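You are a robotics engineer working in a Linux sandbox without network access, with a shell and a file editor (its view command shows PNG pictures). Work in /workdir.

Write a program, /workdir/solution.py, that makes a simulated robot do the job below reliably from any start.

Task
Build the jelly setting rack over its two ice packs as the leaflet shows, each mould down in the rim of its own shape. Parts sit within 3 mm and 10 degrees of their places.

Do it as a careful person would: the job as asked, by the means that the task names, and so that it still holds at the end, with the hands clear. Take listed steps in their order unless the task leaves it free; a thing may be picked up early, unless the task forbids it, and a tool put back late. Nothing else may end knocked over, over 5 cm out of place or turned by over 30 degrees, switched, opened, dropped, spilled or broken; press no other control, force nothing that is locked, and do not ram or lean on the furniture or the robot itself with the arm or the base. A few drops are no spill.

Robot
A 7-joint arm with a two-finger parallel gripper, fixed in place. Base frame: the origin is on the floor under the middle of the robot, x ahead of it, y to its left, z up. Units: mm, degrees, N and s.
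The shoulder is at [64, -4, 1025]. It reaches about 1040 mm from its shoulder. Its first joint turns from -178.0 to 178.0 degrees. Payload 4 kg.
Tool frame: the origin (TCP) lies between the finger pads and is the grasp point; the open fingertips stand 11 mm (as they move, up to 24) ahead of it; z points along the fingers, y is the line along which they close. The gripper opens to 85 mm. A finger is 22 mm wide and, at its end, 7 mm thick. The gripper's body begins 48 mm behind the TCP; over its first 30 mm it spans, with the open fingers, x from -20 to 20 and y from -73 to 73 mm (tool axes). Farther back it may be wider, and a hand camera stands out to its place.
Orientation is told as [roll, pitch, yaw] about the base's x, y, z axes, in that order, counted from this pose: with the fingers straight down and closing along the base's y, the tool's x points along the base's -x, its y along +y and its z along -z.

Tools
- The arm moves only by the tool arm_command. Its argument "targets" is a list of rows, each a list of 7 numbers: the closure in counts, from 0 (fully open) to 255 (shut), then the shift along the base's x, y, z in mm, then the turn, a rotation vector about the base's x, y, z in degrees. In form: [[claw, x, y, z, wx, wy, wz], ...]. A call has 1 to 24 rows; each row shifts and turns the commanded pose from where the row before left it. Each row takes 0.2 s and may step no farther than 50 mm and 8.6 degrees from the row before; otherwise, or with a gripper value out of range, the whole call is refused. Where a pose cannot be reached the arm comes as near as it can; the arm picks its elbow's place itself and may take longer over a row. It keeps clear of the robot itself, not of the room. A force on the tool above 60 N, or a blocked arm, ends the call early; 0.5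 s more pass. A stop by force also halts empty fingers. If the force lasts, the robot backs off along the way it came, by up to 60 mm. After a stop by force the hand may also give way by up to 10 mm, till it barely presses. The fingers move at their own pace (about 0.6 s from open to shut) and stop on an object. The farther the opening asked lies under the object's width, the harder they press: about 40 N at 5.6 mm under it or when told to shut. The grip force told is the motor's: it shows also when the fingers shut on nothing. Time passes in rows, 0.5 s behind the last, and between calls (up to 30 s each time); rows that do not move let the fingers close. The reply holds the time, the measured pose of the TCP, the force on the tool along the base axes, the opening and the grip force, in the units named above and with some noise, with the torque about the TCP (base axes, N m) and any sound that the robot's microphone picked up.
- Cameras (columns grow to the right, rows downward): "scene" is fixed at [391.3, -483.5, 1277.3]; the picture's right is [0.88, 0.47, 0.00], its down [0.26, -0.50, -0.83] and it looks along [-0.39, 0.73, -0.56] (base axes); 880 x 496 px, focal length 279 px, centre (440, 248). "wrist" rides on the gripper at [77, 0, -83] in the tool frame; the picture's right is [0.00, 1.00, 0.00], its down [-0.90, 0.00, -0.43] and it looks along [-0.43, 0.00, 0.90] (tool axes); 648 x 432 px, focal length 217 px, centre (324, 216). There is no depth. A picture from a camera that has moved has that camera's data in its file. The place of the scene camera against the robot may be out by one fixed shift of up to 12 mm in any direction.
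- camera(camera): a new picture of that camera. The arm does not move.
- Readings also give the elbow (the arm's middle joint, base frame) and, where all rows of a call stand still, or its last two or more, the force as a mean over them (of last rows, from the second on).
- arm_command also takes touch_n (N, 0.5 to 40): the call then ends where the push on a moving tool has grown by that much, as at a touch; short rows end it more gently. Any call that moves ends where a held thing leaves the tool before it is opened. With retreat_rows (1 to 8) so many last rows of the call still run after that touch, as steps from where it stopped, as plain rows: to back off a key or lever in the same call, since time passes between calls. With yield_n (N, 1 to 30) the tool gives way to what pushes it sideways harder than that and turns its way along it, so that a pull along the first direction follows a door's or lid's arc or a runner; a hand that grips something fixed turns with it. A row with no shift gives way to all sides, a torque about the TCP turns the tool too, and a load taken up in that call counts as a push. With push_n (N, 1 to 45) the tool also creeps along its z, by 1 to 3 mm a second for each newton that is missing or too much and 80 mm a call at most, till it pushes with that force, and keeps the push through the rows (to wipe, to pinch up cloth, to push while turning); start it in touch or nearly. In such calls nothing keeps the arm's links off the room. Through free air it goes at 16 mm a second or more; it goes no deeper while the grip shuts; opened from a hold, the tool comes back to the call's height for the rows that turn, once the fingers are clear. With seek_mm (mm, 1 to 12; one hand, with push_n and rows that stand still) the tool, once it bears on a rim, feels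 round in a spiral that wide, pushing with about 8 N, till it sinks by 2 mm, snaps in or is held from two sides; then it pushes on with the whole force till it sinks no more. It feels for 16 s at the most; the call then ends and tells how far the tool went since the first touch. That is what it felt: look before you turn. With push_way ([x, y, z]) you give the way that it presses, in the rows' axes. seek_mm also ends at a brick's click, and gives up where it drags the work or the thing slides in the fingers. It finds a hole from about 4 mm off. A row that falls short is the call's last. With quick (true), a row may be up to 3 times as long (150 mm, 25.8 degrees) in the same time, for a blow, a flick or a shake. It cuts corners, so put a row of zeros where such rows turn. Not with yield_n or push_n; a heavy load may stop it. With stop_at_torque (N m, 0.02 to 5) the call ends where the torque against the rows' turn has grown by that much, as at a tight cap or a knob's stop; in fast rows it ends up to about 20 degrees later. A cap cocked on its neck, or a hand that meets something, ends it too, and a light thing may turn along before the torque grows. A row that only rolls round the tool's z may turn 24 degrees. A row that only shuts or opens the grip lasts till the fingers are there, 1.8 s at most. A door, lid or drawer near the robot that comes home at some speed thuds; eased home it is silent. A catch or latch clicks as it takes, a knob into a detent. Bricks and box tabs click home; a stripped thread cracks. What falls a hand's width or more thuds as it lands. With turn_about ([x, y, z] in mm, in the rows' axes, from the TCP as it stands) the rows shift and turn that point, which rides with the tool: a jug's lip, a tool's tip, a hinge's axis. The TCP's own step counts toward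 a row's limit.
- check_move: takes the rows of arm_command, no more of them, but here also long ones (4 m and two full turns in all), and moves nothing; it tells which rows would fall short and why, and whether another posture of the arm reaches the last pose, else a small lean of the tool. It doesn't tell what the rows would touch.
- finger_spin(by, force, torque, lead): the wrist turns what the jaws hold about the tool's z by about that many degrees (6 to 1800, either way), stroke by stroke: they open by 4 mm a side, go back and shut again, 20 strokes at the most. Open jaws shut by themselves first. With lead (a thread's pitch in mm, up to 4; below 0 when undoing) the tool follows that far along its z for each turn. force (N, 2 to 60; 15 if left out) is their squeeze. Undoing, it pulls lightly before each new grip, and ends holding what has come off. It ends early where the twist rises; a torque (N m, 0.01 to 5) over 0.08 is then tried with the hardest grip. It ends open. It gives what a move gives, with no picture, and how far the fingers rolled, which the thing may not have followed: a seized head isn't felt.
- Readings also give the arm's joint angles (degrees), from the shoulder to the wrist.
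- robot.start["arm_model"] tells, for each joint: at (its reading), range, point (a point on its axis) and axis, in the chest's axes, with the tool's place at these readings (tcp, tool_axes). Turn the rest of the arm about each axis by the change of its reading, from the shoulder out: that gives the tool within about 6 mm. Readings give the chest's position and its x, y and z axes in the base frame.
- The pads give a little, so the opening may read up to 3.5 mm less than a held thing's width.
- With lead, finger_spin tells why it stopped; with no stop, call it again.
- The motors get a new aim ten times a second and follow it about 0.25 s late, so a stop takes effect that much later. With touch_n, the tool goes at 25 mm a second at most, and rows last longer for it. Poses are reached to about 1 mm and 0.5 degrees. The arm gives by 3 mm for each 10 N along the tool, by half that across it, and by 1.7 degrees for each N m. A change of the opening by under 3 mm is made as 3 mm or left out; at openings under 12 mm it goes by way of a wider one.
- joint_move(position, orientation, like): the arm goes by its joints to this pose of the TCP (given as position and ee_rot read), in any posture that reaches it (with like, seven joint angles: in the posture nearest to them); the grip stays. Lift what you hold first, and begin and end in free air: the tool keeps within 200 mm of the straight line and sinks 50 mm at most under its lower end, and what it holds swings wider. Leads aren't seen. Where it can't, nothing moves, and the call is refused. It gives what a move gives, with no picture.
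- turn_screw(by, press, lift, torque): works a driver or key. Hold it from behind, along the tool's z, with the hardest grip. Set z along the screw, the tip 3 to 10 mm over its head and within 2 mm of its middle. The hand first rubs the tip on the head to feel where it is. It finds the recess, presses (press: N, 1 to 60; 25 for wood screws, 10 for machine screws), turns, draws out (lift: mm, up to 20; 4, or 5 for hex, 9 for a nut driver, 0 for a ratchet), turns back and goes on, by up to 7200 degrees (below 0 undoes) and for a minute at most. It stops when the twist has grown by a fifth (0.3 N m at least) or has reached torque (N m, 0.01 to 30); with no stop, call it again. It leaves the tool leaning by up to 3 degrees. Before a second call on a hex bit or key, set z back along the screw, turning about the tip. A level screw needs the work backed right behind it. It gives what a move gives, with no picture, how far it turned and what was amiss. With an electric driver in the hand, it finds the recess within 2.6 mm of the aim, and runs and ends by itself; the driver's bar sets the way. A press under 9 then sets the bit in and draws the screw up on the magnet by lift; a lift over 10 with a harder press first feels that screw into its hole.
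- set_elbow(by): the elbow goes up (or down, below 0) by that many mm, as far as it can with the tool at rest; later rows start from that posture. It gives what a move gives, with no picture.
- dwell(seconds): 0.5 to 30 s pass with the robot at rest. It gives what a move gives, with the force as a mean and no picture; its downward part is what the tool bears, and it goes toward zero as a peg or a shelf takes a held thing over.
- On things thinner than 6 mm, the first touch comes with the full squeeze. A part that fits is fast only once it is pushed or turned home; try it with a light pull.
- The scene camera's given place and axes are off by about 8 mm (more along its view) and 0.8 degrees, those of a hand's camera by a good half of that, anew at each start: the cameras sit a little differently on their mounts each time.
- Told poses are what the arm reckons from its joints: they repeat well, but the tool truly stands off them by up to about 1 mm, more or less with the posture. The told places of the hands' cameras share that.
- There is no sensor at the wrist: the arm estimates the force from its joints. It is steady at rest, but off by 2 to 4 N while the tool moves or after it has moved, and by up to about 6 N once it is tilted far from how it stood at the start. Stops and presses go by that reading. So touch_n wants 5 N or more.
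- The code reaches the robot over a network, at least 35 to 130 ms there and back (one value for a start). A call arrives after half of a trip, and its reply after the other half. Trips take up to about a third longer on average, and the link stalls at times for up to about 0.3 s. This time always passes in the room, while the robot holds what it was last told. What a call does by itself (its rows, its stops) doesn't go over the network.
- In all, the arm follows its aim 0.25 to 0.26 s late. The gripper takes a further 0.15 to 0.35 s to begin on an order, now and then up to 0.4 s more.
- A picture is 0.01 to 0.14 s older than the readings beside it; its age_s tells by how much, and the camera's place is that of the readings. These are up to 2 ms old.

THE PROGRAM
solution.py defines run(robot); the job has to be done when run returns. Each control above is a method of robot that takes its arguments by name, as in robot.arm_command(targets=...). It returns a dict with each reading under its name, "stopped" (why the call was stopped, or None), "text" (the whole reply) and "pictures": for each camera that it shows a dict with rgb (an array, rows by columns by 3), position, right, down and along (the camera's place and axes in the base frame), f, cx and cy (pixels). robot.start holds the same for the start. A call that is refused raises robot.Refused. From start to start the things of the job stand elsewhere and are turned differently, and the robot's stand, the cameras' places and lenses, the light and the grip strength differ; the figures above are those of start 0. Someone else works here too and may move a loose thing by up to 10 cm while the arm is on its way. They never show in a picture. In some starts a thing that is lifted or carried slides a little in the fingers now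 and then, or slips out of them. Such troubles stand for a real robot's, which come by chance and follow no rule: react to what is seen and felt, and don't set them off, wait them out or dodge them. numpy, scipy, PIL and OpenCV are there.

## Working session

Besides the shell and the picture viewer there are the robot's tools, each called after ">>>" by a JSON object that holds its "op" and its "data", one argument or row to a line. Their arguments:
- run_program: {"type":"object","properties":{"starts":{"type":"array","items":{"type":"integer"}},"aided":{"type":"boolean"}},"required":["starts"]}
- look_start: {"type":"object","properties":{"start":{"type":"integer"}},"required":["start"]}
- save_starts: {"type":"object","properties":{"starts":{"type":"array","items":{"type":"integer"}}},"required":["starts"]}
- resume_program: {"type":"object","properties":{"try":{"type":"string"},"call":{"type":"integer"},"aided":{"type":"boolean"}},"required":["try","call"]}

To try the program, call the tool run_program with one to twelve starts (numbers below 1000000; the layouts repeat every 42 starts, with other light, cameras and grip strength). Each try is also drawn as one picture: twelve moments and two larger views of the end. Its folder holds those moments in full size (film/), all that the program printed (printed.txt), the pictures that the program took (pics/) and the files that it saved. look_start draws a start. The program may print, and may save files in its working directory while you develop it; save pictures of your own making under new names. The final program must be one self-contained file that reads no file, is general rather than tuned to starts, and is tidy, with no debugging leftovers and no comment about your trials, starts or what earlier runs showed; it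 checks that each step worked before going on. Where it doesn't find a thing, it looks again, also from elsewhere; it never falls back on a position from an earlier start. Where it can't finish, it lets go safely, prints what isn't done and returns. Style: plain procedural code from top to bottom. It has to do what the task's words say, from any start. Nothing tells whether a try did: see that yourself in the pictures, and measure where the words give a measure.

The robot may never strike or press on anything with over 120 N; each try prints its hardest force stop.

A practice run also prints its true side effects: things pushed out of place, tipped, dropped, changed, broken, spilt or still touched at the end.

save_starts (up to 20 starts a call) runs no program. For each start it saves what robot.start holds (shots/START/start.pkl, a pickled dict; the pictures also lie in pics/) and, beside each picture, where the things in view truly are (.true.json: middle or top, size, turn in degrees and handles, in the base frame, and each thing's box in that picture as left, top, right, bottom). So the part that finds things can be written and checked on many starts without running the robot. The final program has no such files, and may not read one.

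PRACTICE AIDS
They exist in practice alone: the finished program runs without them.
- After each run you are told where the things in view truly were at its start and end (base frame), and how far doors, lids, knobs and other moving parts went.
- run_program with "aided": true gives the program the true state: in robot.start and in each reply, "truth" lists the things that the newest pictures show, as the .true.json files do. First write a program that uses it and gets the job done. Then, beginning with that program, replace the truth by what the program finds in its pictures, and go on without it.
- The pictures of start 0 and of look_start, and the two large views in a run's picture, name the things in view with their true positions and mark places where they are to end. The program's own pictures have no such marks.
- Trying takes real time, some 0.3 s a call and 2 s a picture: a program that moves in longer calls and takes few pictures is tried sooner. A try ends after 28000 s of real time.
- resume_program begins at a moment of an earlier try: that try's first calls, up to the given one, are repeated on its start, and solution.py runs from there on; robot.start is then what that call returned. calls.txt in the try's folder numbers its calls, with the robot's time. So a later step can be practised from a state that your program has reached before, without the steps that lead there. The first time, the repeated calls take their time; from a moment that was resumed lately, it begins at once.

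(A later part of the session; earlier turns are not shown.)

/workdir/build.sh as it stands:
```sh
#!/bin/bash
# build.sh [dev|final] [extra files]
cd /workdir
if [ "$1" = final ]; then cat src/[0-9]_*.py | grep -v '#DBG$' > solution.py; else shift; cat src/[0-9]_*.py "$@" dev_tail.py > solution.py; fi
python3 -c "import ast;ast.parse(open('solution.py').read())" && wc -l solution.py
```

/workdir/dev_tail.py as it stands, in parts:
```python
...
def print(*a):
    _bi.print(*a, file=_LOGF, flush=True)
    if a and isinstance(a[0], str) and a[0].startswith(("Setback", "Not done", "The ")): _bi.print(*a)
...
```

```bash
cd /workdir; python3 - <<'E'
s=open('src/3_motion.py').read().rstrip('\n')+'\n'
open('src/3_motion.py','w').write(s)
E
for f in src/*.py; do echo "$f: $(head -3 $f | cat -A | cut -c1-30 | tr '\n' '|')  ...  $(tail -2 $f | cat -A | cut -c1-30| tr '\n' '|')"; done; ./build.sh final; grep -n -B3 -A2 '^# ----' solution.py | cut -c1-90
```

```text
src/1_parts.py: """Builds the jelly setting ra|$|The order is the leaflet's: tw|  ...      return next((thing for thi|$|
src/2_vision.py: $|# ----------------------------|$|  ...      set_pose(thing, where)$|$|
src/3_motion.py: $|# ----------------------------|$|  ...      travel(within_reach(raised|    return look()$|
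src/4_plan.py: $|$|# ----------------------------|  ...      return best if "thing" in |$|
src/5_steps.py: $|# ----------------------------|$|  ...          print(f"Not done: {tro|    withdraw()$|
1401 solution.py
15-from scipy.optimize import least_squares
16-from scipy.spatial.transform import Rotation
17-
18:# ---------------------------------------------------------------- the kit
19-
20-# The middle line of each mould's lip: its symmetry, and its radii over half of one sec
--
55-# A post's own frame in that of a lying post.
56-LYING = np.array([[0, 0, 1, -POST / 2], [0, 1, 0, 0], [-1, 0, 0, 9], [0, 0, 0, 1]])
57-
58:# ---------------------------------------------------------------- the robot
59-
60-SHOULDER = np.array([60, 0, 1025])
--
85-    """The job can't be finished; the text tells why."""
86-
87-
88:# ---------------------------------------------------------------- poses and outlines
89-
90-def pose(x=0, y=0, z=0, yaw=0):
--
188-    return np.c_[points, np.full(len(points), height)]
189-
190-
191:# ---------------------------------------------------------------- what the parts look
192-
193-def edge(outline, height, tone=None, facing=(-2, 2), line=False, tint=(0, 0, 0)):
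--
295-    return np.array(boxes, float)
296-
297-
298:# ---------------------------------------------------------------- where the parts are
299-
300-def base_of(thing, tool=None):
--
326-    return next((thing for thing in state["things"] if thing["on"] == "hand"), None)
327-
328-
329:# ---------------------------------------------------------------- pictures
330-
331-def told_camera(picture):
--
414-    return (saturation < 0.22) & (value > 0.12)
415-
416-
417:# ---------------------------------------------------------------- the camera's true p
418-
419-def texture_matches(views, reach):
--
485-    return True
486-
487-
488:# ---------------------------------------------------------------- fitting parts to pi
489-
490-def on_a_deck(where):
--
756-    set_pose(thing, where)
757-
758-
759:# ---------------------------------------------------------------- moving
760-
761-def note(reply):
--
920-    return look()
921-
922-
923:# ---------------------------------------------------------------- planning a grip
924-
925-def grip_on(kind, direction, side, lean):
--
1004-    return best if "thing" in best else None
1005-
1006-
1007:# ---------------------------------------------------------------- finding the parts
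1008-
1009-def get_ready():
--
1133-                slide_to(other, where)
1134-
1135-
1136:# ---------------------------------------------------------------- taking a part and 
1137-
1138-def approach(kind, support, seat):
```

```bash
cd /workdir; ./build.sh dev
```

```text
1462 solution.py
```

>>> {"op": "run_program", "data": {
  "starts": [134,135,136,137,138,139,140,141],
  "aided": true
}}

```text
start 134: the program ran to its end; ended at 708 s after 466 calls; force stops 0; side effects: none; picture: runs/023_start134/film.png
truly, at the start (base frame, mm): ice pan middle [712.0, 272.0, 759.0], turned -79.0 degrees; flat ice pack middle [516.0, 369.0, 753.0], turned -85.0 degrees; flat ice pack middle [522.0, 294.0, 753.0], turned -85.0 degrees; mould deck middle [587.0, 612.0, 761.0], turned -93.0 degrees; deep heart mould middle [623.0, 13.0, 755.0], turned -86.0 degrees; deep heart mould middle [548.0, 8.0, 755.0], turned -86.0 degrees; deep star mould middle [559.0, -142.0, 755.0], turned -86.0 degrees; deep star mould middle [699.0, 18.0, 755.0], turned -86.0 degrees; deep leaf mould middle [707.0, -132.0, 755.0], turned -86.0 degrees; deep leaf mould middle [632.0, -137.0, 755.0], turned -86.0 degrees; mould deck middle [743.0, 604.0, 761.0], turned -93.0 degrees; deep square mould middle [777.0, -52.0, 755.0], turned -86.0 degrees; deep square mould middle [702.0, -57.0, 755.0], turned -86.0 degrees; deep triangle mould middle [557.0, -66.0, 755.0], turned -86.0 degrees; deep triangle mould middle [776.0, 24.0, 755.0], turned -86.0 degrees; deep hexagon mould middle [627.0, -62.0, 755.0], turned -86.0 degrees
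truly, at the end (base frame, mm): ice pan middle [712.0, 272.0, 759.0], turned -79.0 degrees; mould deck middle [713.0, 272.0, 786.0], turned -79.0 degrees; deep heart mould middle [688.0, 208.0, 783.0], turned 101.0 degrees; deep star mould middle [678.0, 264.0, 783.0], turned -115.0 degrees; deep leaf mould middle [665.0, 322.0, 783.0], turned -79.0 degrees; mould deck middle [714.0, 273.0, 846.0], turned -78.0 degrees; deep square mould middle [690.0, 209.0, 843.0], turned -79.0 degrees; deep square mould middle [739.0, 337.0, 843.0], turned -79.0 degrees; deep triangle mould middle [679.0, 269.0, 843.0], turned -19.0 degrees; deep triangle mould middle [755.0, 281.0, 843.0], turned -78.0 degrees; deep hexagon mould middle [762.0, 223.0, 843.0], turned -78.0 degrees; deep hexagon mould middle [666.0, 322.0, 843.0], turned -78.0 degrees; rack leg middle [747.0, 379.0, 803.0], turned -104.0 degrees; rack leg middle [679.0, 165.0, 803.0], turned -74.0 degrees; rack leg middle [787.0, 187.0, 803.0], turned -104.0 degrees; rack leg middle [640.0, 357.0, 803.0], turned -74.0 degrees
The rack is built.

start 135: the program ran to its end; ended at 725 s after 476 calls; force stops 0; side effects: none; picture: runs/023_start135/film.png
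truly, at the start (base frame, mm): ice pan middle [730.0, 272.0, 759.0], turned -89.0 degrees; flat ice pack middle [553.0, 361.0, 753.0], turned -96.0 degrees; flat ice pack middle [545.0, 286.0, 753.0], turned -96.0 degrees; mould deck middle [568.0, 583.0, 761.0], turned -92.0 degrees; deep heart mould middle [620.0, 32.0, 755.0], turned -88.0 degrees; deep heart mould middle [545.0, 29.0, 755.0], turned -88.0 degrees; deep star mould middle [551.0, -121.0, 755.0], turned -88.0 degrees; deep star mould middle [695.0, 34.0, 755.0], turned -88.0 degrees; deep leaf mould middle [699.0, -115.0, 755.0], turned -88.0 degrees; deep leaf mould middle [624.0, -118.0, 755.0], turned -88.0 degrees; mould deck middle [724.0, 576.0, 761.0], turned -92.0 degrees; deep square mould middle [771.0, -38.0, 755.0], turned -88.0 degrees; deep square mould middle [696.0, -40.0, 755.0], turned -88.0 degrees; deep triangle mould middle [551.0, -46.0, 755.0], turned -88.0 degrees; deep triangle mould middle [773.0, 37.0, 755.0], turned -88.0 degrees; deep hexagon mould middle [621.0, -43.0, 755.0], turned -88.0 degrees
truly, at the end (base frame, mm): ice pan middle [730.0, 272.0, 759.0], turned -89.0 degrees; mould deck middle [730.0, 272.0, 786.0], turned -89.0 degrees; deep heart mould middle [694.0, 214.0, 783.0], turned 90.0 degrees; deep star mould middle [695.0, 273.0, 783.0], turned -53.0 degrees; deep leaf mould middle [693.0, 330.0, 783.0], turned -89.0 degrees; mould deck middle [731.0, 272.0, 846.0], turned -89.0 degrees; deep square mould middle [767.0, 331.0, 843.0], turned -89.0 degrees; deep square mould middle [695.0, 214.0, 843.0], turned -90.0 degrees; deep triangle mould middle [696.0, 276.0, 843.0], turned -30.0 degrees; deep triangle mould middle [772.0, 272.0, 843.0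], turned -90.0 degrees; deep hexagon mould middle [693.0, 330.0, 843.0], turned -89.0 degrees; deep hexagon mould middle [768.0, 215.0, 843.0], turned -89.0 degrees; rack leg middle [786.0, 175.0, 803.0], turned -95.0 degrees; rack leg middle [674.0, 370.0, 803.0], turned -95.0 degrees; rack leg middle [784.0, 371.0, 803.0], turned -96.0 degrees; rack leg middle [677.0, 174.0, 803.0], turned -95.0 degrees
The rack is built.

start 136: the program ran to its end; ended at 873 s after 538 calls; force stops 0; side effects: none; picture: runs/023_start136/film.png
truly, at the start (base frame, mm): ice pan middle [576.0, 311.0, 759.0], turned -98.0 degrees; flat ice pack middle [388.0, 413.0, 753.0], turned -94.0 degrees; flat ice pack middle [383.0, 337.0, 753.0], turned -94.0 degrees; mould deck middle [430.0, 651.0, 761.0], turned -84.0 degrees; deep heart mould middle [469.0, 106.0, 755.0], turned -91.0 degrees; deep heart mould middle [394.0, 108.0, 755.0], turned -91.0 degrees; deep star mould middle [390.0, -43.0, 755.0], turned -91.0 degrees; deep star mould middle [544.0, 104.0, 755.0], turned -91.0 degrees; deep leaf mould middle [538.0, -46.0, 755.0], turned -91.0 degrees; deep leaf mould middle [463.0, -44.0, 755.0], turned -91.0 degrees; mould deck middle [585.0, 668.0, 761.0], turned -84.0 degrees; deep square mould middle [615.0, 27.0, 755.0], turned -91.0 degrees; deep square mould middle [540.0, 29.0, 755.0], turned -91.0 degrees; deep triangle mould middle [395.0, 33.0, 755.0], turned -91.0 degrees; deep triangle mould middle [622.0, 102.0, 755.0], turned -91.0 degrees; deep hexagon mould middle [465.0, 31.0, 755.0], turned -91.0 degrees
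truly, at the end (base frame, mm): ice pan middle [576.0, 311.0, 759.0], turned -98.0 degrees; mould deck middle [576.0, 311.0, 786.0], turned -98.0 degrees; deep heart mould middle [531.0, 259.0, 783.0], turned 82.0 degrees; deep star mould middle [541.0, 317.0, 783.0], turned -62.0 degrees; deep leaf mould middle [548.0, 374.0, 783.0], turned -98.0 degrees; mould deck middle [576.0, 312.0, 846.0], turned -97.0 degrees; deep square mould middle [533.0, 258.0, 843.0], turned -97.0 degrees; deep square mould middle [621.0, 364.0, 843.0], turned -98.0 degrees; deep triangle mould middle [618.0, 306.0, 843.0], turned -98.0 degrees; deep triangle mould middle [542.0, 319.0, 843.0], turned -38.0 degrees; deep hexagon mould middle [546.0, 374.0, 843.0], turned -97.0 degrees; deep hexagon mould middle [604.0, 249.0, 843.0], turned -97.0 degrees; rack leg middle [509.0, 222.0, 803.0], turned -102.0 degrees; rack leg middle [644.0, 402.0, 803.0], turned -102.0 degrees; rack leg middle [618.0, 207.0, 803.0], turned -102.0 degrees; rack leg middle [535.0, 416.0, 803.0], turned -91.0 degrees
Setback: the pack has slipped.
The pack has slipped out of the fingers.
Setback: the white deck has slipped.
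The white deck has slipped out of the fingers.
The rack is built.

start 137: the program ran to its end; ended at 722 s after 460 calls; force stops 0; side effects: none; picture: runs/023_start137/film.png
truly, at the start (base frame, mm): ice pan middle [643.0, 337.0, 759.0], turned -79.0 degrees; flat ice pack middle [457.0, 419.0, 753.0], turned -94.0 degrees; flat ice pack middle [452.0, 343.0, 753.0], turned -94.0 degrees; mould deck middle [472.0, 668.0, 761.0], turned -93.0 degrees; deep heart mould middle [523.0, 92.0, 755.0], turned -93.0 degrees; deep heart mould middle [448.0, 96.0, 755.0], turned -93.0 degrees; deep star mould middle [440.0, -54.0, 755.0], turned -93.0 degrees; deep star mould middle [598.0, 87.0, 755.0], turned -93.0 degrees; deep leaf mould middle [588.0, -62.0, 755.0], turned -93.0 degrees; deep leaf mould middle [513.0, -58.0, 755.0], turned -93.0 degrees; mould deck middle [627.0, 660.0, 761.0], turned -93.0 degrees; deep square mould middle [667.0, 9.0, 755.0], turned -93.0 degrees; deep square mould middle [592.0, 13.0, 755.0], turned -93.0 degrees; deep triangle mould middle [447.0, 21.0, 755.0], turned -93.0 degrees; deep triangle mould middle [676.0, 83.0, 755.0], turned -93.0 degrees; deep hexagon mould middle [517.0, 17.0, 755.0], turned -93.0 degrees
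truly, at the end (base frame, mm): ice pan middle [643.0, 337.0, 759.0], turned -79.0 degrees; mould deck middle [644.0, 337.0, 786.0], turned -79.0 degrees; deep heart mould middle [619.0, 273.0, 783.0], turned 101.0 degrees; deep star mould middle [609.0, 329.0, 783.0], turned -115.0 degrees; deep leaf mould middle [597.0, 387.0, 783.0], turned -79.0 degrees; mould deck middle [645.0, 337.0, 846.0], turned -79.0 degrees; deep square mould middle [620.0, 272.0, 843.0], turned -79.0 degrees; deep square mould middle [670.0, 400.0, 843.0], turned -168.0 degrees; deep triangle mould middle [611.0, 333.0, 843.0], turned -19.0 degrees; deep triangle mould middle [685.0, 344.0, 843.0], turned -79.0 degrees; deep hexagon mould middle [693.0, 287.0, 843.0], turned -78.0 degrees; deep hexagon mould middle [597.0, 386.0, 843.0], turned -79.0 degrees; rack leg middle [610.0, 230.0, 803.0], turned -83.0 degrees; rack leg middle [679.0, 443.0, 803.0], turned -84.0 degrees; rack leg middle [572.0, 422.0, 803.0], turned -84.0 degrees; rack leg middle [718.0, 251.0, 803.0], turned -83.0 degrees
The rack is built.

start 138: the program ran to its end; ended at 1115 s after 655 calls; force stops 0; side effects: none; picture: runs/023_start138/film.png
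truly, at the start (base frame, mm): ice pan middle [597.0, 325.0, 759.0], turned -91.0 degrees; flat ice pack middle [413.0, 419.0, 753.0], turned -88.0 degrees; flat ice pack middle [416.0, 343.0, 753.0], turned -88.0 degrees; mould deck middle [491.0, 671.0, 761.0], turned -91.0 degrees; deep heart mould middle [528.0, 88.0, 755.0], turned -93.0 degrees; deep heart mould middle [453.0, 92.0, 755.0], turned -93.0 degrees; deep star mould middle [446.0, -58.0, 755.0], turned -93.0 degrees; deep star mould middle [603.0, 84.0, 755.0], turned -93.0 degrees; deep leaf mould middle [594.0, -66.0, 755.0], turned -93.0 degrees; deep leaf mould middle [519.0, -62.0, 755.0], turned -93.0 degrees; mould deck middle [647.0, 668.0, 761.0], turned -91.0 degrees; deep square mould middle [673.0, 6.0, 755.0], turned -93.0 degrees; deep square mould middle [598.0, 9.0, 755.0], turned -93.0 degrees; deep triangle mould middle [452.0, 17.0, 755.0], turned -93.0 degrees; deep triangle mould middle [681.0, 80.0, 755.0], turned -93.0 degrees; deep hexagon mould middle [523.0, 13.0, 755.0], turned -93.0 degrees
truly, at the end (base frame, mm): ice pan middle [597.0, 325.0, 759.0], turned -91.0 degrees; mould deck middle [597.0, 325.0, 786.0], turned -91.0 degrees; deep heart mould middle [559.0, 268.0, 783.0], turned 89.0 degrees; deep star mould middle [561.0, 326.0, 783.0], turned -55.0 degrees; deep leaf mould middle [561.0, 383.0, 783.0], turned -90.0 degrees; mould deck middle [597.0, 325.0, 846.0], turned -90.0 degrees; deep square mould middle [559.0, 266.0, 843.0], turned -90.0 degrees; deep square mould middle [634.0, 383.0, 843.0], turned -90.0 degrees; deep triangle mould middle [563.0, 330.0, 843.0], turned -30.0 degrees; deep triangle mould middle [638.0, 325.0, 843.0], turned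 -89.0 degrees; deep hexagon mould middle [634.0, 267.0, 843.0], turned -90.0 degrees; deep hexagon mould middle [560.0, 383.0, 843.0], turned -90.0 degrees; rack leg middle [541.0, 227.0, 803.0], turned -89.0 degrees; rack leg middle [543.0, 423.0, 803.0], turned -89.0 degrees; rack leg middle [650.0, 227.0, 803.0], turned -89.0 degrees; rack leg middle [653.0, 422.0, 803.0], turned -89.0 degrees
Setback: the teal deck has slipped.
The teal deck has slipped out of the fingers.
Setback: the teal deck does not sit in its place.
Setback: the teal deck does not come to rest.
The rack is built.

start 139: the program ran to its end; ended at 730 s after 460 calls; force stops 0; side effects: none; picture: runs/023_start139/film.png
truly, at the start (base frame, mm): ice pan middle [627.0, 175.0, 759.0], turned -77.0 degrees; flat ice pack middle [439.0, 261.0, 753.0], turned -87.0 degrees; flat ice pack middle [443.0, 185.0, 753.0], turned -87.0 degrees; mould deck middle [459.0, 505.0, 761.0], turned -93.0 degrees; deep heart mould middle [521.0, -91.0, 755.0], turned -89.0 degrees; deep heart mould middle [446.0, -92.0, 755.0], turned -89.0 degrees; deep star mould middle [450.0, -242.0, 755.0], turned -89.0 degrees; deep star mould middle [596.0, -89.0, 755.0], turned -89.0 degrees; deep leaf mould middle [598.0, -239.0, 755.0], turned -89.0 degrees; deep leaf mould middle [523.0, -241.0, 755.0], turned -89.0 degrees; mould deck middle [614.0, 496.0, 761.0], turned -93.0 degrees; deep square mould middle [671.0, -162.0, 755.0], turned -89.0 degrees; deep square mould middle [596.0, -164.0, 755.0], turned -89.0 degrees; deep triangle mould middle [451.0, -167.0, 755.0], turned -89.0 degrees; deep triangle mould middle [674.0, -87.0, 755.0], turned -89.0 degrees; deep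 hexagon mould middle [521.0, -166.0, 755.0], turned -89.0 degrees
truly, at the end (base frame, mm): ice pan middle [627.0, 175.0, 759.0], turned -77.0 degrees; mould deck middle [627.0, 177.0, 786.0], turned -77.0 degrees; deep heart mould middle [603.0, 112.0, 783.0], turned 103.0 degrees; deep star mould middle [592.0, 170.0, 783.0], turned -41.0 degrees; deep leaf mould middle [578.0, 226.0, 783.0], turned -78.0 degrees; mould deck middle [627.0, 177.0, 846.0], turned -77.0 degrees; deep square mould middle [604.0, 111.0, 843.0], turned -78.0 degrees; deep square mould middle [652.0, 241.0, 843.0], turned -78.0 degrees; deep triangle mould middle [593.0, 173.0, 843.0], turned -17.0 degrees; deep triangle mould middle [668.0, 186.0, 843.0], turned -77.0 degrees; deep hexagon mould middle [676.0, 128.0, 843.0], turned -137.0 degrees; deep hexagon mould middle [579.0, 224.0, 843.0], turned -77.0 degrees; rack leg middle [552.0, 260.0, 803.0], turned -75.0 degrees; rack leg middle [595.0, 69.0, 803.0], turned -75.0 degrees; rack leg middle [659.0, 285.0, 803.0], turned -75.0 degrees; rack leg middle [702.0, 93.0, 803.0], turned -105.0 degrees
The rack is built.

start 140: the program ran to its end; ended at 721 s after 461 calls; force stops 0; side effects: none; picture: runs/023_start140/film.png
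truly, at the start (base frame, mm): ice pan middle [622.0, 235.0, 759.0], turned -109.0 degrees; flat ice pack middle [423.0, 309.0, 753.0], turned -89.0 degrees; flat ice pack middle [425.0, 233.0, 753.0], turned -89.0 degrees; mould deck middle [488.0, 565.0, 761.0], turned -90.0 degrees; deep heart mould middle [528.0, -18.0, 755.0], turned -94.0 degrees; deep heart mould middle [453.0, -12.0, 755.0], turned -94.0 degrees; deep star mould middle [443.0, -162.0, 755.0], turned -94.0 degrees; deep star mould middle [603.0, -23.0, 755.0], turned -94.0 degrees; deep leaf mould middle [591.0, -172.0, 755.0], turned -94.0 degrees; deep leaf mould middle [516.0, -167.0, 755.0], turned -94.0 degrees; mould deck middle [644.0, 565.0, 761.0], turned -90.0 degrees; deep square mould middle [671.0, -103.0, 755.0], turned -94.0 degrees; deep square mould middle [596.0, -97.0, 755.0], turned -94.0 degrees; deep triangle mould middle [451.0, -87.0, 755.0], turned -94.0 degrees; deep triangle mould middle [680.0, -28.0, 755.0], turned -94.0 degrees; deep hexagon mould middle [521.0, -92.0, 755.0], turned -94.0 degrees
truly, at the end (base frame, mm): ice pan middle [622.0, 235.0, 759.0], turned -109.0 degrees; mould deck middle [623.0, 235.0, 786.0], turned -109.0 degrees; deep heart mould middle [569.0, 193.0, 783.0], turned 71.0 degrees; deep star mould middle [591.0, 248.0, 783.0], turned -73.0 degrees; deep leaf mould middle [607.0, 302.0, 783.0], turned -109.0 degrees; mould deck middle [623.0, 235.0, 846.0], turned -108.0 degrees; deep square mould middle [677.0, 278.0, 843.0], turned -109.0 degrees; deep square mould middle [569.0, 191.0, 843.0], turned -108.0 degrees; deep triangle mould middle [591.0, 250.0, 843.0], turned -49.0 degrees; deep triangle mould middle [662.0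, 222.0, 843.0], turned -109.0 degrees; deep hexagon mould middle [606.0, 302.0, 843.0], turned -108.0 degrees; deep hexagon mould middle [640.0, 168.0, 843.0], turned -109.0 degrees; rack leg middle [540.0, 160.0, 803.0], turned -77.0 degrees; rack leg middle [643.0, 124.0, 803.0], turned -77.0 degrees; rack leg middle [707.0, 310.0, 803.0], turned -77.0 degrees; rack leg middle [602.0, 346.0, 803.0], turned -77.0 degrees
The rack is built.

start 141: the program ran to its end; ended at 724 s after 460 calls; force stops 0; side effects: none; picture: runs/023_start141/film.png
truly, at the start (base frame, mm): ice pan middle [622.0, 215.0, 759.0], turned -105.0 degrees; flat ice pack middle [410.0, 317.0, 753.0], turned -84.0 degrees; flat ice pack middle [418.0, 242.0, 753.0], turned -84.0 degrees; mould deck middle [472.0, 548.0, 761.0], turned -91.0 degrees; deep heart mould middle [535.0, 2.0, 755.0], turned -92.0 degrees; deep heart mould middle [460.0, 4.0, 755.0], turned -92.0 degrees; deep star mould middle [456.0, -146.0, 755.0], turned -92.0 degrees; deep star mould middle [610.0, -1.0, 755.0], turned -92.0 degrees; deep leaf mould middle [604.0, -151.0, 755.0], turned -92.0 degrees; deep leaf mould middle [529.0, -148.0, 755.0], turned -92.0 degrees; mould deck middle [628.0, 546.0, 761.0], turned -91.0 degrees; deep square mould middle [681.0, -78.0, 755.0], turned -92.0 degrees; deep square mould middle [606.0, -76.0, 755.0], turned -92.0 degrees; deep triangle mould middle [461.0, -71.0, 755.0], turned -92.0 degrees; deep triangle mould middle [688.0, -3.0, 755.0], turned -92.0 degrees; deep hexagon mould middle [531.0, -73.0, 755.0], turned -92.0 degrees
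truly, at the end (base frame, mm): ice pan middle [622.0, 215.0, 759.0], turned -105.0 degrees; mould deck middle [622.0, 215.0, 786.0], turned -104.0 degrees; deep heart mould middle [572.0, 168.0, 783.0], turned 76.0 degrees; deep star mould middle [588.0, 226.0, 783.0], turned -68.0 degrees; deep leaf mould middle [644.0, 150.0, 783.0], turned -104.0 degrees; deep leaf mould middle [601.0, 280.0, 783.0], turned -104.0 degrees; mould deck middle [622.0, 215.0, 846.0], turned -105.0 degrees; deep square mould middle [572.0, 168.0, 843.0], turned -105.0 degrees; deep square mould middle [673.0, 261.0, 843.0], turned -105.0 degrees; deep triangle mould middle [590.0, 227.0, 843.0], turned -45.0 degrees; deep triangle mould middle [663.0, 204.0, 843.0], turned -105.0 degrees; deep hexagon mould middle [643.0, 150.0, 843.0], turned -104.0 degrees; deep hexagon mould middle [601.0, 280.0, 843.0], turned -105.0 degrees; rack leg middle [700.0, 296.0, 803.0], turned -99.0 degrees; rack leg middle [593.0, 324.0, 803.0], turned -99.0 degrees; rack leg middle [651.0, 106.0, 803.0], turned -98.0 degrees
The rack is built.
```

```bash
cd /workdir; ./lg.sh 023_start13{4,5,6,7,8,9} 023_start14{0,1}
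```

```text
== 023_start134
  CHECK white deck [ 1.6 -0.7 0.3] turn 0.2 tilt 0.1 q 0.70 19
  The rack is built.
  real seconds 763.4483733177185 cpu 84.406853215 sim None
== 023_start135
  The rack is built.
  real seconds 777.3861808776855 cpu 81.055486205 sim None
== 023_start136
  REPLY 118.6 stopped in row 8: the held thing left the tool; the commanded pose is now the measured one [0.1, 2 [0.1, 2.1, 0.2] 36.0 []
  Setback: the pack has slipped.
  The pack has slipped out of the fingers.
  fallen pack (459.1 345.3 751.9 y99.4 t15.3) 0.89
  fallen pack (459.1 345.3 751.9 y99.4 t15.3) 0.89
  fallen pack (459.1 345.3 751.9 y99.4 t15.3) 0.89
  fallen pack (459.1 345.3 751.9 y99.4 t15.3) 0.89
  fallen pack (441.5 342.2 756.5 y99.2 t14.8) 0.59
  fallen pack (582.6 351.3 745.5 y82.5 t2.4) 0.88
  fallen pack (571.5 345.3 768.3 y85.8 t12.7) 0.48
  fallen pack (571.5 345.3 768.4 y85.8 t12.7) 0.48
  fallen pack (459.1 345.3 751.9 y99.4 t15.3) 0.89
  SEARCH pack (459.2 345.3 751.5 y99.2 t14.6) q 0.89
  REPLY 185.5 stopped in row 5: the held thing left the tool; the commanded pose is now the measured one [0.7, 2 [0.7, 2.6, -1.3] 0.0 []
  Setback: the white deck has slipped.
  The white deck has slipped out of the fingers.
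  fallen white deck (427.9 649.2 743.8 y96.8 t0.1) 0.59
  fallen white deck (427.9 649.2 743.9 y96.7 t0.1) 0.59
  fallen white deck (428.2 649.3 743.9 y96.7 t0.1) 0.62
  fallen white deck (428.2 649.3 743.9 y96.6 t0.1) 0.63
  fallen white deck (428.4 649.5 746.4 y96.2 t2.1) 0.43
  SEARCH white deck (427.8 649.2 744.2 y96.8 t0.3) q 0.63
  The rack is built.
  real seconds 1062.6846306324005 cpu 175.281391567 sim None
== 023_start137
  CHECK post [ 0.2 1.1 -1.3] turn 0.0 tilt 3.7 q 0.68 60
  The rack is built.
  real seconds 756.4328224658966 cpu 82.430944212 sim None
== 023_start138
  held heart firm [0.0 0.4 0.0 | -0.0 -0.0 -0.0] q -0.18 slid [-4.1 -0.1 -3.8 | 1.0 -4.3 -2.3] q 0.89 38 || deep heart mould [-2.5 -0.2 -4.6] yaw 3 tilt 4 mine 0.1 38
  CHECK post [-1.2 1.9 -0.2] turn 0.0 tilt 1.1 q 0.77 62
  REPLY 514.0 stopped in row 5: the held thing left the tool; the commanded pose is now the measured one [1.9, 1 [1.9, 1.8, 0.2] 0.0 []
  Setback: the teal deck has slipped.
  The teal deck has slipped out of the fingers.
  fallen teal deck (605.6 669.4 743.3 y88.0 t0.0) 0.84
  fallen teal deck (605.6 669.4 743.3 y88.0 t0.1) 0.84
  fallen teal deck (605.6 669.4 743.3 y88.0 t0.1) 0.84
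  SEARCH teal deck (605.5 669.3 743.2 y88.0 t0.1) q 0.84
  CHECK post [ 0.9 -2.6 3.9] turn 0.0 tilt 11.3 q 0.79 71
  CHECK teal deck [-1.6 4.2 0.6] turn -2.0 tilt 0.3 q 0.81 78
  CHECK teal deck [-1.7 4.1 0.1] turn -2.1 tilt 0.0 q 0.83 78
  Setback: the teal deck does not sit in its place.
  fallen teal deck (596.0 325.2 828.3 y89.5 t0.1) 0.93
  fallen teal deck (596.0 325.2 828.3 y89.5 t0.1) 0.93
  fallen teal deck (596.0 325.2 828.3 y89.5 t0.0) 0.93
  SEARCH teal deck (596.1 325.2 828.4 y89.5 t0.0) q 0.93
  CHECK teal deck [-1.6 4.2 -0. ] turn -2.2 tilt 0.0 q 0.88 86
  Setback: the teal deck does not come to rest.
  fallen teal deck (489.3 669.4 743.3 y89.1 t0.0) 0.88
  fallen teal deck (489.3 669.4 743.3 y89.1 t0.1) 0.88
  fallen teal deck (489.2 669.0 744.6 y89.0 t1.3) 0.69
  SEARCH teal deck (489.4 669.5 743.5 y89.1 t0.0) q 0.88
  The rack is built.
  real seconds 1298.3318598270416 cpu 196.064715144 sim None
== 023_start139
  The rack is built.
  real seconds 782.0861909389496 cpu 89.298427996 sim None
== 023_start140
  held pack firm [-0.2 -0.5 0.1 | -0.0 -0.7 0.2] q 0.91 slid [-0.2 -0.5 0.1 | -0.0 -0.7 0.2] q 0.91 13 || flat ice pack [ 0.4 1.6 -0.3] yaw -0 tilt 0 mine 0.2 13
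  held star firm [-0.2 -0.5 0.1 | 0.1 0.0 -0.1] q 0.93 slid [-0.2 -0.5 0.1 | 0.1 0.0 -0.1] q 0.93 22 || deep star mould [ 0.7 3.1 -0. ] yaw -18 tilt 0 mine 0.3 22
  held star firm [0.1 -0.5 0.0 | -0.0 -0.0 0.2] q 0.89 slid [0.1 -0.5 0.0 | -0.0 -0.0 0.2] q 0.89 26 || deep star mould [1.5 2.6 0.3] yaw -18 tilt 0 mine 0.3 26
  CHECK post [-0.2 -0.2 -0.3] turn 0.0 tilt 3.7 q 0.62 56
  CHECK post [-4.2 0.5 0.8] turn 0.0 tilt 6.1 q 0.66 64
  The rack is built.
  real seconds 780.8707814216614 cpu 86.218357187 sim None
== 023_start141
  held hexagon firm [-0.2 -0.5 -0.0 | 0.1 -0.2 -0.4] q 0.92 slid [-0.2 -0.5 -0.0 | 0.1 -0.2 -0.4] q 0.92 81 || deep hexagon mould [ 1.8 -0.2 -0.3] yaw -29 tilt 0 mine 0.2 81
  held square firm [-0.9 -0.3 -0.9 | 0.0 -0.8 0.0] q 0.92 slid [-0.9 -0.3 -0.9 | 0.0 -0.8 0.0] q 0.92 85 || deep square mould [ 1.3 -0.1 -2.7] yaw 0 tilt 0 mine 0.3 85
  The rack is built.
  real seconds 782.4858829975128 cpu 90.193031567 sim None
```

View /workdir/runs/023_start138/film.png

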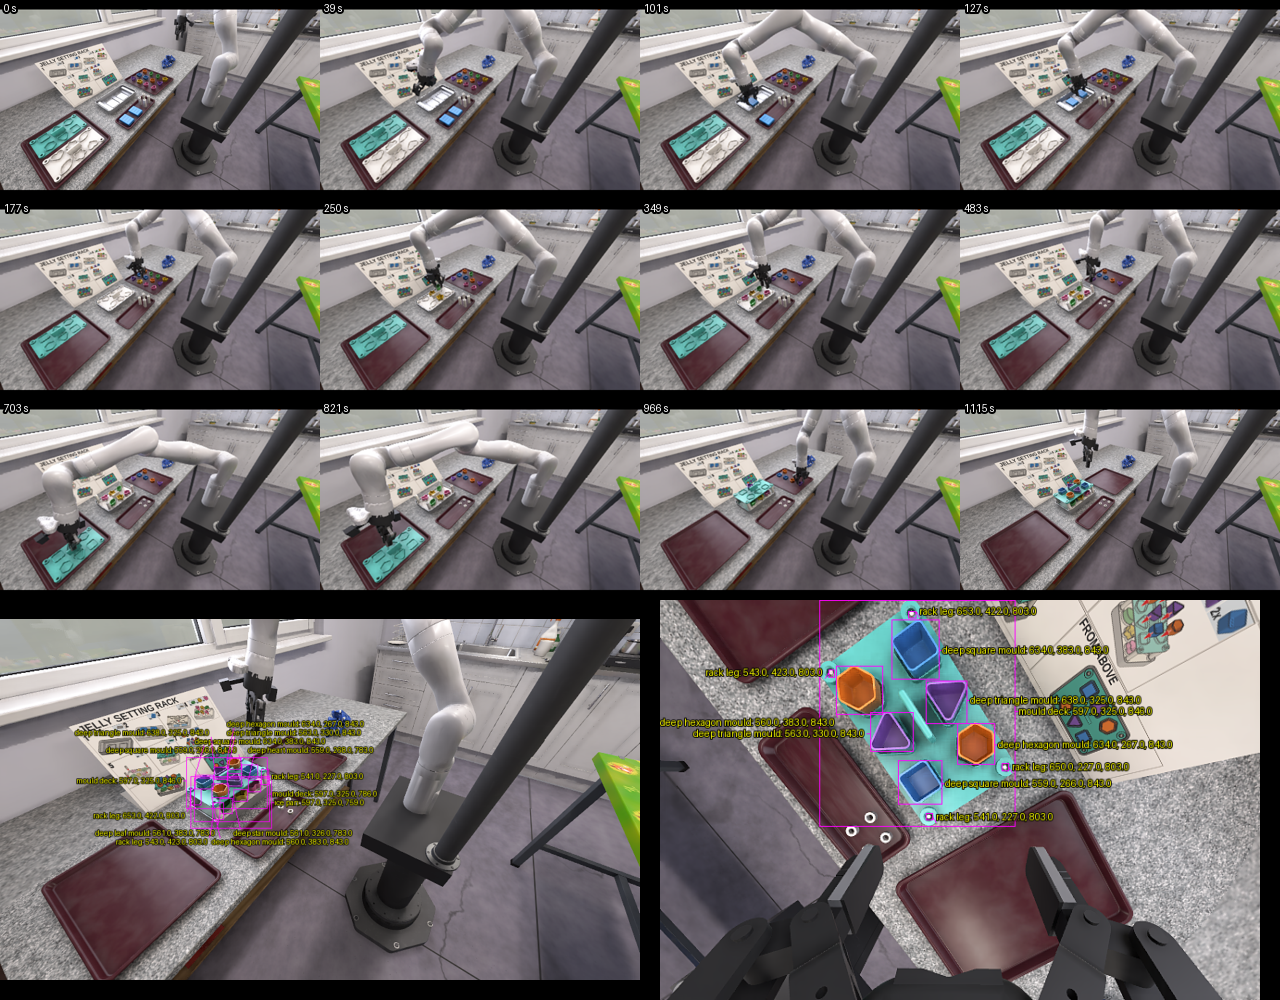

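```bash
cd /workdir; awk '/STEP teal deck/{f=1} f' runs/023_start138/log.txt | grep -v "fallen\|TRUE" | cut -c1-170 | head -130
```

```text
STEP teal deck (596.1 324.5 828.2 y89.5 t0.0)
    travel [659.7 660.2 836.6] [103.  27. -28.] reach 703 miss 0.6 [37.2, 74.9, -39.8, 34.4, 45.5, 39.9, 33.4]
    refit teal deck (646.4 667.4 743.2 y89.0 t0.0) -> (646.5 667.5 743.4 y89.1 t0.0) q 0.88 [64]
    refit teal deck (605.9 669.0 743.2 y89.1 t0.0) -> (606.4 669.3 743.4 y87.9 t0.0) q 0.83 [65]
  plan teal deck cost 2.0 width 8.0 slack 14.0
    travel [606.  657.9 821.9] [88. 40.  0.] reach 709 miss 0.4 [30.1, 81.3, -57.9, 29.7, 30.7, 50.7, 43.8]
    refit teal deck (606.4 669.3 743.2 y87.9 t0.0) -> (606.5 669.0 743.5 y87.9 t0.0) q 0.88 [66]
    gripped left 0.2 width 8.0
    REPLY 514.0 stopped in row 5: the held thing left the tool; the commanded pose is now the measured one [1.9, 1.8, 0.2] 0.0 []
Setback: the teal deck has slipped.
The teal deck has slipped out of the fingers.
    travel [488.4 658.2 851.6] [26. 18.  0.] reach 716 miss 0.5 [57.1, 69.9, -19.5, 26.6, 30.5, 71.3, -42.6]
    travel [620.1 550.4 851.6] [76. 18.  0.] reach 716 miss 0.8 [33.5, 72.2, -39.2, 26.0, 28.9, 71.1, 27.7]
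    travel [487.1 658.8 850.6] [26. 18.  0.] reach 715 miss 0.6 [57.3, 69.7, -19.3, 27.1, 30.5, 70.8, -42.7]
    travel [619.  551.2 850.6] [76. 18.  0.] reach 715 miss 0.7 [33.6, 72.3, -39.6, 25.9, 29.3, 71.3, 27.5]
  SEARCH teal deck (605.5 669.3 743.2 y88.0 t0.1) q 0.84
    travel [480.9 354.3 875.5] [ 6. 18.  0.] reach 495 miss 0.8 [39.8, 34.5, -10.3, 96.3, 28.9, 39.3, -62.4]
    travel [569.1 208.7 875.5] [56. 18.  0.] reach 495 miss 0.7 [-10.5, 41.7, -42.9, 95.6, 27.7, 38.7, 15.5]
    refit white deck (596.1 324.5 768.2 y89.5 t0.0) -> (596.1 324.4 767.9 y89.5 t0.1) q 0.89 [71, 72]
  CHECK heart [ 0.2 -0.5 -0.6] turn -0.2 tilt 0.0 q 0.95 71
    refit white deck (596.1 324.4 768.2 y89.5 t0.0) -> (596.1 324.4 767.9 y89.5 t0.1) q 0.89 [71, 72]
  CHECK heart [ 0.5 -0.1 -0.4] turn -0.5 tilt 0.0 q 0.94 71
    refit white deck (596.1 324.4 768.2 y89.5 t0.0) -> (596.1 324.4 767.9 y89.5 t0.1) q 0.89 [71, 72]
  CHECK star [ 0.1  0.6 -0.2] turn -0.1 tilt 0.0 q 0.96 71
    refit white deck (596.1 324.4 768.2 y89.5 t0.0) -> (596.1 324.4 768.0 y89.5 t0.0) q 0.89 [71, 72]
  CHECK star [-0.  -0.5 -0.2] turn 0.0 tilt 0.0 q 0.97 71
    refit white deck (596.1 324.4 768.2 y89.5 t0.0) -> (596.1 324.4 768.0 y89.5 t0.0) q 0.89 [71, 72]
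  CHECK leaf [ 0.1 -0.4 -0.2] turn 0.2 tilt 0.0 q 0.97 71
    refit white deck (596.1 324.4 768.2 y89.5 t0.0) -> (596.1 324.4 768.0 y89.5 t0.1) q 0.89 [71, 72]
  CHECK leaf [ 0.1 -0.1 -0.2] turn 1.1 tilt 0.0 q 0.97 71
    refit white deck (596.1 324.4 768.2 y89.5 t0.0) -> (596.1 324.4 768.0 y89.5 t0.0) q 0.89 [71, 72]
  CHECK post [ 0.9 -2.6  3.9] turn 0.0 tilt 11.3 q 0.79 71
    travel [534.9 443.  885.5] [10. 18.  0.] reach 592 miss 1.3 [41.2, 45.2, -13.4, 73.2, 26.9, 51.0, -54.2]
    travel [633.7 304.4 885.5] [60. 18.  0.] reach 592 miss 1.2 [2.8, 51.0, -41.1, 72.8, 27.5, 50.8, 17.9]
    refit white deck (596.1 324.4 768.2 y89.5 t0.0) -> (596.2 324.4 768.0 y89.5 t0.0) q 0.89 [73, 74]
  CHECK post [ 0.1  0.2 -0.2] turn 0.0 tilt 0.0 q 0.83 73
    refit white deck (596.2 324.4 768.2 y89.5 t0.0) -> (596.1 324.4 768.0 y89.5 t0.0) q 0.89 [71, 72]
  CHECK post [ 0.5  0.5 -0.2] turn 0.0 tilt 0.0 q 0.82 71
    refit white deck (596.1 324.4 768.2 y89.5 t0.0) -> (596.1 324.4 768.0 y89.5 t0.0) q 0.89 [71, 72]
  CHECK post [-0.1 -0.3 -0.3] turn 0.0 tilt 1.0 q 0.84 71
    refit white deck (596.1 324.4 768.2 y89.5 t0.0) -> (596.1 324.4 768.0 y89.5 t0.0) q 0.89 [71, 72]
  CHECK post [-0.6 -0.2 -0.2] turn 0.0 tilt 0.0 q 0.77 71
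STEP teal deck (596.1 324.4 828.2 y89.5 t0.0)
  plan teal deck cost 2.1 width 8.0 slack 14.0
    travel [605.1 657.8 821.8] [88. 40. -0.] reach 708 miss 1.0 [30.5, 80.5, -54.6, 30.0, 27.0, 50.1, 45.1]
    refit teal deck (605.5 669.3 743.2 y88.0 t0.1) -> (605.5 669.4 743.4 y88.0 t0.1) q 0.90 [75]
    gripped left -0.0 width 8.0
    travel [461.8 404.1 902.3] [89. 41. -0.] reach 461 miss 0.9 [-9.5, 52.1, -62.0, 102.4, 26.1, 23.1, 37.3]
    held teal deck firm [0.0 -0.3 -0.0 | -0.1 -0.0 0.2] q 0.90 slid [0.0 -0.3 -0.1 | -0.1 -0.0 0.2] q 0.90 76
    refit white deck (596.1 324.4 768.2 y89.5 t0.0) -> (596.1 324.4 768.2 y89.5 t0.0) q 0.81 [76]
    travel [596.3 312.9 896.8] [89. 41. -0.] reach 555 miss 0.6 [-19.4, 64.5, -68.2, 81.7, 27.9, 44.5, 54.1]
    held teal deck firm [-0.0 0.2 -0.3 | 0.0 -0.1 0.1] q 0.87 slid [-0.2 0.2 -0.1 | 0.1 -0.0 0.1] q 0.87 77
    lowered left 0.0 [0.1 0.5 0. ] [-0.1  0.   0.1]
    travel [516.2 314.5 915.4] [89. 40. -0.] reach 484 miss 0.5 [-23.2, 56.8, -69.7, 97.5, 27.3, 36.0, 46.6]
    refit white deck (596.1 324.4 768.2 y89.5 t0.0) -> (600.2 326.8 768.4 y91.5 t0.1) q 0.90 [78, 79]
  CHECK teal deck [-1.6  4.2  0.6] turn -2.0 tilt 0.3 q 0.81 78
    travel [480.9 354.5 935.5] [ 6. 18.  0.] reach 516 miss 0.9 [42.7, 29.3, -5.5, 92.1, 19.9, 46.3, -53.0]
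    travel [569.1 209.  935.5] [56. 18.  0.] reach 516 miss 0.7 [-5.4, 33.7, -33.5, 90.8, 10.6, 45.8, 28.8]
    refit white deck (600.2 326.8 768.2 y91.5 t0.0) -> (600.2 326.8 768.2 y91.6 t0.1) q 0.67 [78, 79, 80, 81]
  CHECK teal deck [-1.7  4.1  0.1] turn -2.1 tilt 0.0 q 0.83 78
Setback: the teal deck does not sit in its place.
    travel [480.9 354.5 895.5] [ 6. 18.  0.] reach 502 miss 0.4 [44.0, 32.3, -3.5, 95.2, 20.8, 40.5, -55.0]
    travel [569.1 209.  895.5] [56. 18.  0.] reach 502 miss 1.0 [-8.1, 38.3, -38.0, 93.9, 18.6, 40.5, 22.9]
    travel [480.8 354.9 935.5] [ 6. 18.  0.] reach 516 miss 0.9 [40.6, 29.8, -8.9, 91.5, 22.1, 47.6, -54.9]
    travel [569.1 209.4 935.5] [56. 18.  0.] reach 516 miss 0.8 [-7.4, 34.3, -36.9, 91.2, 13.5, 45.3, 26.4]
  SEARCH teal deck (596.1 325.2 828.4 y89.5 t0.0) q 0.93
    travel [480.9 354.8 935.7] [ 6. 18.  0.] reach 517 miss 0.7 [40.1, 29.8, -9.5, 91.3, 22.5, 47.8, -55.1]
    travel [569.1 209.3 935.7] [56. 18.  0.] reach 517 miss 0.8 [-7.3, 34.6, -37.0, 90.7, 14.0, 46.1, 25.7]
    refit white deck (600.2 326.8 768.2 y91.6 t0.0) -> (600.1 326.8 768.3 y91.7 t0.0) q 0.51 [86, 87]
  CHECK teal deck [-1.6  4.2 -0. ] turn -2.2 tilt 0.0 q 0.88 86
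  plan teal deck cost 0.7 width 8.0 slack 14.0
    travel [596.  319.9 908. ] [89. 20.  0.] reach 602 miss 0.7 [0.8, 51.4, -45.0, 69.9, 19.2, 58.6, 51.3]
    refit teal deck (596.1 325.2 828.4 y89.5 t0.0) -> (596.1 325.1 828.5 y89.4 t0.0) q 0.89 [88]
    gripped left 0.4 width 8.0
    travel [490.4 664.8 823.3] [89. 20. -0.] reach 709 miss 0.5 [45.7, 73.0, -34.1, 28.9, 22.9, 65.3, 29.9]
    REPLY 702.5 stopped in row 17: the force on the tool changed by as much as was asked; the commanded pose now lies on the row's line, as far along as the tool got [-1.
    travel [485.  356.6 875.5] [ 6. 18.  0.] reach 500 miss 0.9 [47.1, 34.7, 1.3, 95.1, 17.5, 38.2, -52.6]
    travel [573.1 211.  875.5] [56. 18.  0.] reach 500 miss 0.1 [-5.3, 39.2, -33.8, 95.0, 16.9, 36.8, 24.5]
    refit white deck (600.2 326.8 768.2 y91.6 t0.0) -> (596.1 324.5 768.1 y89.5 t0.0) q 0.85 [89, 90]
  CHECK heart [ 0.2 -0.5 -0.2] turn -0.1 tilt 0.0 q 0.94 89
    refit white deck (596.1 324.5 768.2 y89.5 t0.0) -> (596.1 324.5 768.1 y89.5 t0.0) q 0.89 [89, 90]
  CHECK heart [ 0.5 -0.2 -0.2] turn -0.5 tilt 0.0 q 0.95 89
    refit white deck (596.1 324.5 768.2 y89.5 t0.0) -> (596.1 324.5 768.2 y89.5 t0.0) q 0.89 [89, 90]
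  CHECK star [0.  0.6 0. ] turn -0.1 tilt 0.0 q 0.96 89
    refit white deck (596.1 324.5 768.2 y89.5 t0.0) -> (596.1 324.6 768.2 y89.5 t0.0) q 0.89 [89, 90]
  CHECK star [-0.1 -0.4 -0.1] turn -0.0 tilt 0.0 q 0.97 89
    refit white deck (596.1 324.6 768.2 y89.5 t0.0) -> (596.1 324.6 768.2 y89.5 t0.0) q 0.89 [89, 90]
  CHECK leaf [ 0.  -0.3 -0. ] turn 0.2 tilt 0.0 q 0.97 89
    refit white deck (596.1 324.6 768.2 y89.5 t0.0) -> (596.1 324.6 768.2 y89.5 t0.0) q 0.89 [89, 90]
  CHECK leaf [ 0.1 -0.1  0.1] turn 1.1 tilt 0.0 q 0.97 89
    refit white deck (596.1 324.6 768.2 y89.5 t0.0) -> (596.1 324.6 768.2 y89.5 t0.0) q 0.89 [89, 90]
  CHECK post [-0.3  0.6 -0.4] turn 0.0 tilt 0.0 q 0.64 89
    refit white deck (596.1 324.6 768.2 y89.5 t0.0) -> (596.1 324.6 768.2 y89.5 t0.0) q 0.89 [89, 90]
  CHECK post [0.5 0.5 0.1] turn 0.0 tilt 1.1 q 0.82 89
    refit white deck (596.1 324.6 768.2 y89.5 t0.0) -> (596.1 324.6 768.2 y89.5 t0.0) q 0.89 [89, 90]
  CHECK post [ 0.1 -0.1 -0.2] turn 0.0 tilt 1.5 q 0.82 89
    refit white deck (596.1 324.6 768.2 y89.5 t0.0) -> (596.1 324.6 768.2 y89.5 t0.0) q 0.89 [89, 90]
  CHECK post [-0.  -0.2  0.1] turn 0.0 tilt 0.0 q 0.79 89
STEP teal deck (596.1 324.6 828.2 y89.5 t0.0)
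  plan teal deck cost 0.7 width 8.0 slack 14.0
    travel [490.1 665.4 829.9] [89. 20.  0.] reach 709 miss 1.3 [45.0, 71.8, -34.6, 31.4, 22.9, 63.5, 29.4]
    refit teal deck (490.2 671.0 750.4 y88.7 t0.4) -> (489.4 667.9 750.1 y89.3 t0.1) q 0.17 [91]
    travel [373.7 647.  857.6] [32. 18.  0.] reach 652 miss 0.8 [64.3, 56.3, -10.9, 54.4, 23.5, 57.5, -47.5]
    travel [517.  555.1 857.6] [82. 18.  0.] reach 652 miss 0.8 [32.9, 60.1, -35.1, 54.0, 24.0, 57.2, 23.5]
    refit teal deck (490.2 671.0 750.4 y88.7 t0.4) -> (489.4 669.2 745.5 y89.1 t0.3) q 0.65 [91, 92, 93]
  plan teal deck cost 0.5 width 8.0 slack 14.0
    travel [489.3 663.7 829.9] [89. 20.  0.] reach 708 miss 1.8 [44.6, 71.8, -35.5, 31.8, 23.6, 63.7, 29.7]
    refit teal deck (489.4 669.2 750.4 y89.1 t0.4) -> (489.7 667.8 750.1 y89.4 t0.1) q 0.19 [94]
    travel [372.9 645.2 857.6] [32. 18.  0.] reach 650 miss 1.0 [63.6, 55.7, -11.9, 56.3, 24.7, 55.9, -48.1]
    travel [516.1 553.3 857.6] [82. 18.  0.] reach 650 miss 0.6 [32.6, 59.8, -35.8, 55.2, 25.2, 56.5, 22.7]
    refit teal deck (489.4 669.2 750.4 y89.1 t0.4) -> (489.3 669.2 745.3 y89.1 t0.3) q 0.68 [94, 95, 96]
  plan teal deck cost 0.5 width 8.0 slack 14.0
    travel [489.2 663.6 829.9] [89. 20.  0.] reach 708 miss 1.0 [44.6, 72.1, -36.3, 31.0, 24.5, 64.5, 29.5]
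    refit teal deck (489.3 669.2 750.4 y89.1 t0.4) -> (489.9 667.8 750.1 y89.2 t0.1) q 0.19 [97]
    travel [372.8 645.2 857.6] [32. 18.  0.] reach 650 miss 0.5 [63.3, 56.1, -13.2, 55.5, 26.1, 57.1, -48.8]
    travel [516.1 553.3 857.6] [82. 18.  0.] reach 650 miss 0.6 [31.7, 60.2, -37.5, 55.3, 26.2, 56.7, 22.1]
    refit teal deck (489.3 669.2 750.4 y89.1 t0.4) -> (489.2 669.1 745.5 y89.0 t0.3) q 0.68 [97, 98, 99]
  plan teal deck cost 0.5 width 8.0 slack 14.0
    travel [489.1 663.6 829.9] [89. 20.  0.] reach 707 miss 1.3 [44.9, 72.5, -37.4, 30.1, 26.0, 65.1, 29.0]
    refit teal deck (489.2 669.1 750.4 y89.0 t0.4) -> (489.9 667.9 750.1 y89.2 t0.1) q 0.13 [100]
    travel [372.6 645.1 857.6] [32. 18.  0.] reach 650 miss 0.8 [62.7, 56.1, -14.4, 55.7, 27.0, 56.9, -49.7]
    travel [515.9 553.2 857.6] [82. 18.  0.] reach 650 miss 0.5 [31.1, 60.9, -39.9, 54.9, 28.8, 57.7, 21.0]
    refit teal deck (489.2 669.1 750.4 y89.0 t0.4) -> (489.3 669.2 745.4 y89.1 t0.4) q 0.64 [100, 101, 102]
  plan teal deck cost 0.5 width 8.0 slack 14.0
    travel [489.3 663.6 829.9] [89. 20.  0.] reach 708 miss 1.3 [44.0, 72.6, -39.9, 31.3, 28.3, 64.3, 28.1]
    refit teal deck (489.3 669.2 750.4 y89.1 t0.4) -> (489.5 667.8 750.1 y89.2 t0.0) q 0.16 [103]
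    travel [372.8 645.2 857.6] [32. 18.  0.] reach 650 miss 1.4 [62.2, 56.4, -16.3, 55.8, 29.4, 57.5, -50.8]
    travel [516.1 553.2 857.6] [82. 18.  0.] reach 650 miss 0.9 [30.9, 60.6, -39.9, 55.6, 29.2, 56.8, 20.8]
    refit teal deck (489.3 669.2 750.4 y89.1 t0.4) -> (489.3 669.3 745.5 y89.1 t0.4) q 0.68 [103, 104, 105]
  plan teal deck cost 0.5 width 8.0 slack 14.0
```

```bash
cd /workdir; python3 - <<'E'
import glob,re,numpy as np
rows=[]
for f in sorted(glob.glob('runs/0[12]*_start*/log.txt')):
    L=[re.sub(' +',' ',l.strip()) for l in open(f)]
    for i,l in enumerate(L):
        if l.startswith('CHECK teal deck') and L[i-1].startswith('refit white deck') and any(x.startswith('lowered') for x in L[i-4:i]):
            a=[float(x) for x in re.findall(r'-?\d+\.\d*',L[i-1])]; c=[float(x) for x in re.findall(r'-?\d+\.\d*',l)]
            d=np.array(a[5:7])-a[:2]; y=np.radians(a[8]); R=np.array([[np.cos(y),-np.sin(y)],[np.sin(y),np.cos(y)]])
            acc=a[10]>0.45
            m=R@c[:2]+(d if acc else 0)
            rows.append((f[5:17],np.linalg.norm(d),a[8]-a[3],a[10],np.linalg.norm(c[:2]),np.linalg.norm(m),c[2],c[5]))
for r in rows: print('%s  white moved %.1f turn %.1f q %.2f | miss with %.1f without %.1f dz %.1f q %.2f'%r) if r[1]>0.9 or r[5]>1.2 or r[4]>1.2 else 0
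print(len(rows), np.percentile([r[4] for r in rows],[50,90,95]), np.percentile([r[5] for r in rows],[50,90,95,100]))
E
```

```text
018_start1/l  white moved 1.0 turn 0.4 q 0.84 | miss with 1.1 without 0.2 dz 0.4 q 0.72
018_start2/l  white moved 0.9 turn -0.2 q 0.81 | miss with 0.5 without 0.4 dz -0.0 q 0.60
018_start5/l  white moved 1.1 turn -0.3 q 0.77 | miss with 0.8 without 0.4 dz 0.1 q 0.69
020_start92/  white moved 1.1 turn -0.3 q 0.79 | miss with 0.9 without 0.2 dz 1.1 q 0.72
020_start94/  white moved 1.2 turn 0.2 q 0.23 | miss with 0.9 without 0.9 dz 6.8 q -0.23
020_start94/  white moved 0.7 turn -0.1 q 0.54 | miss with 2.5 without 1.8 dz -2.9 q -0.04
020_start95/  white moved 2.1 turn 0.9 q 0.80 | miss with 2.4 without 0.3 dz -0.3 q 0.64
020_start95/  white moved 1.0 turn -0.2 q 0.79 | miss with 0.5 without 1.2 dz -0.1 q 0.69
020_start97/  white moved 0.5 turn 0.0 q 0.78 | miss with 1.2 without 1.1 dz 0.5 q 0.64
022_start130  white moved 1.0 turn -0.1 q 0.91 | miss with 0.6 without 0.5 dz 0.5 q 0.81
022_start131  white moved 3.9 turn -1.9 q 0.47 | miss with 4.4 without 0.9 dz -0.2 q 0.74
022_start133  white moved 0.9 turn 0.2 q 0.91 | miss with 0.8 without 0.7 dz 0.8 q 0.72
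023_start138  white moved 4.8 turn 2.0 q 0.90 | miss with 4.5 without 0.7 dz 0.6 q 0.81
69 [0.50990195 1.04455763 1.94645046] [0.47672768 0.86262406 0.9415377  1.84596994]
```

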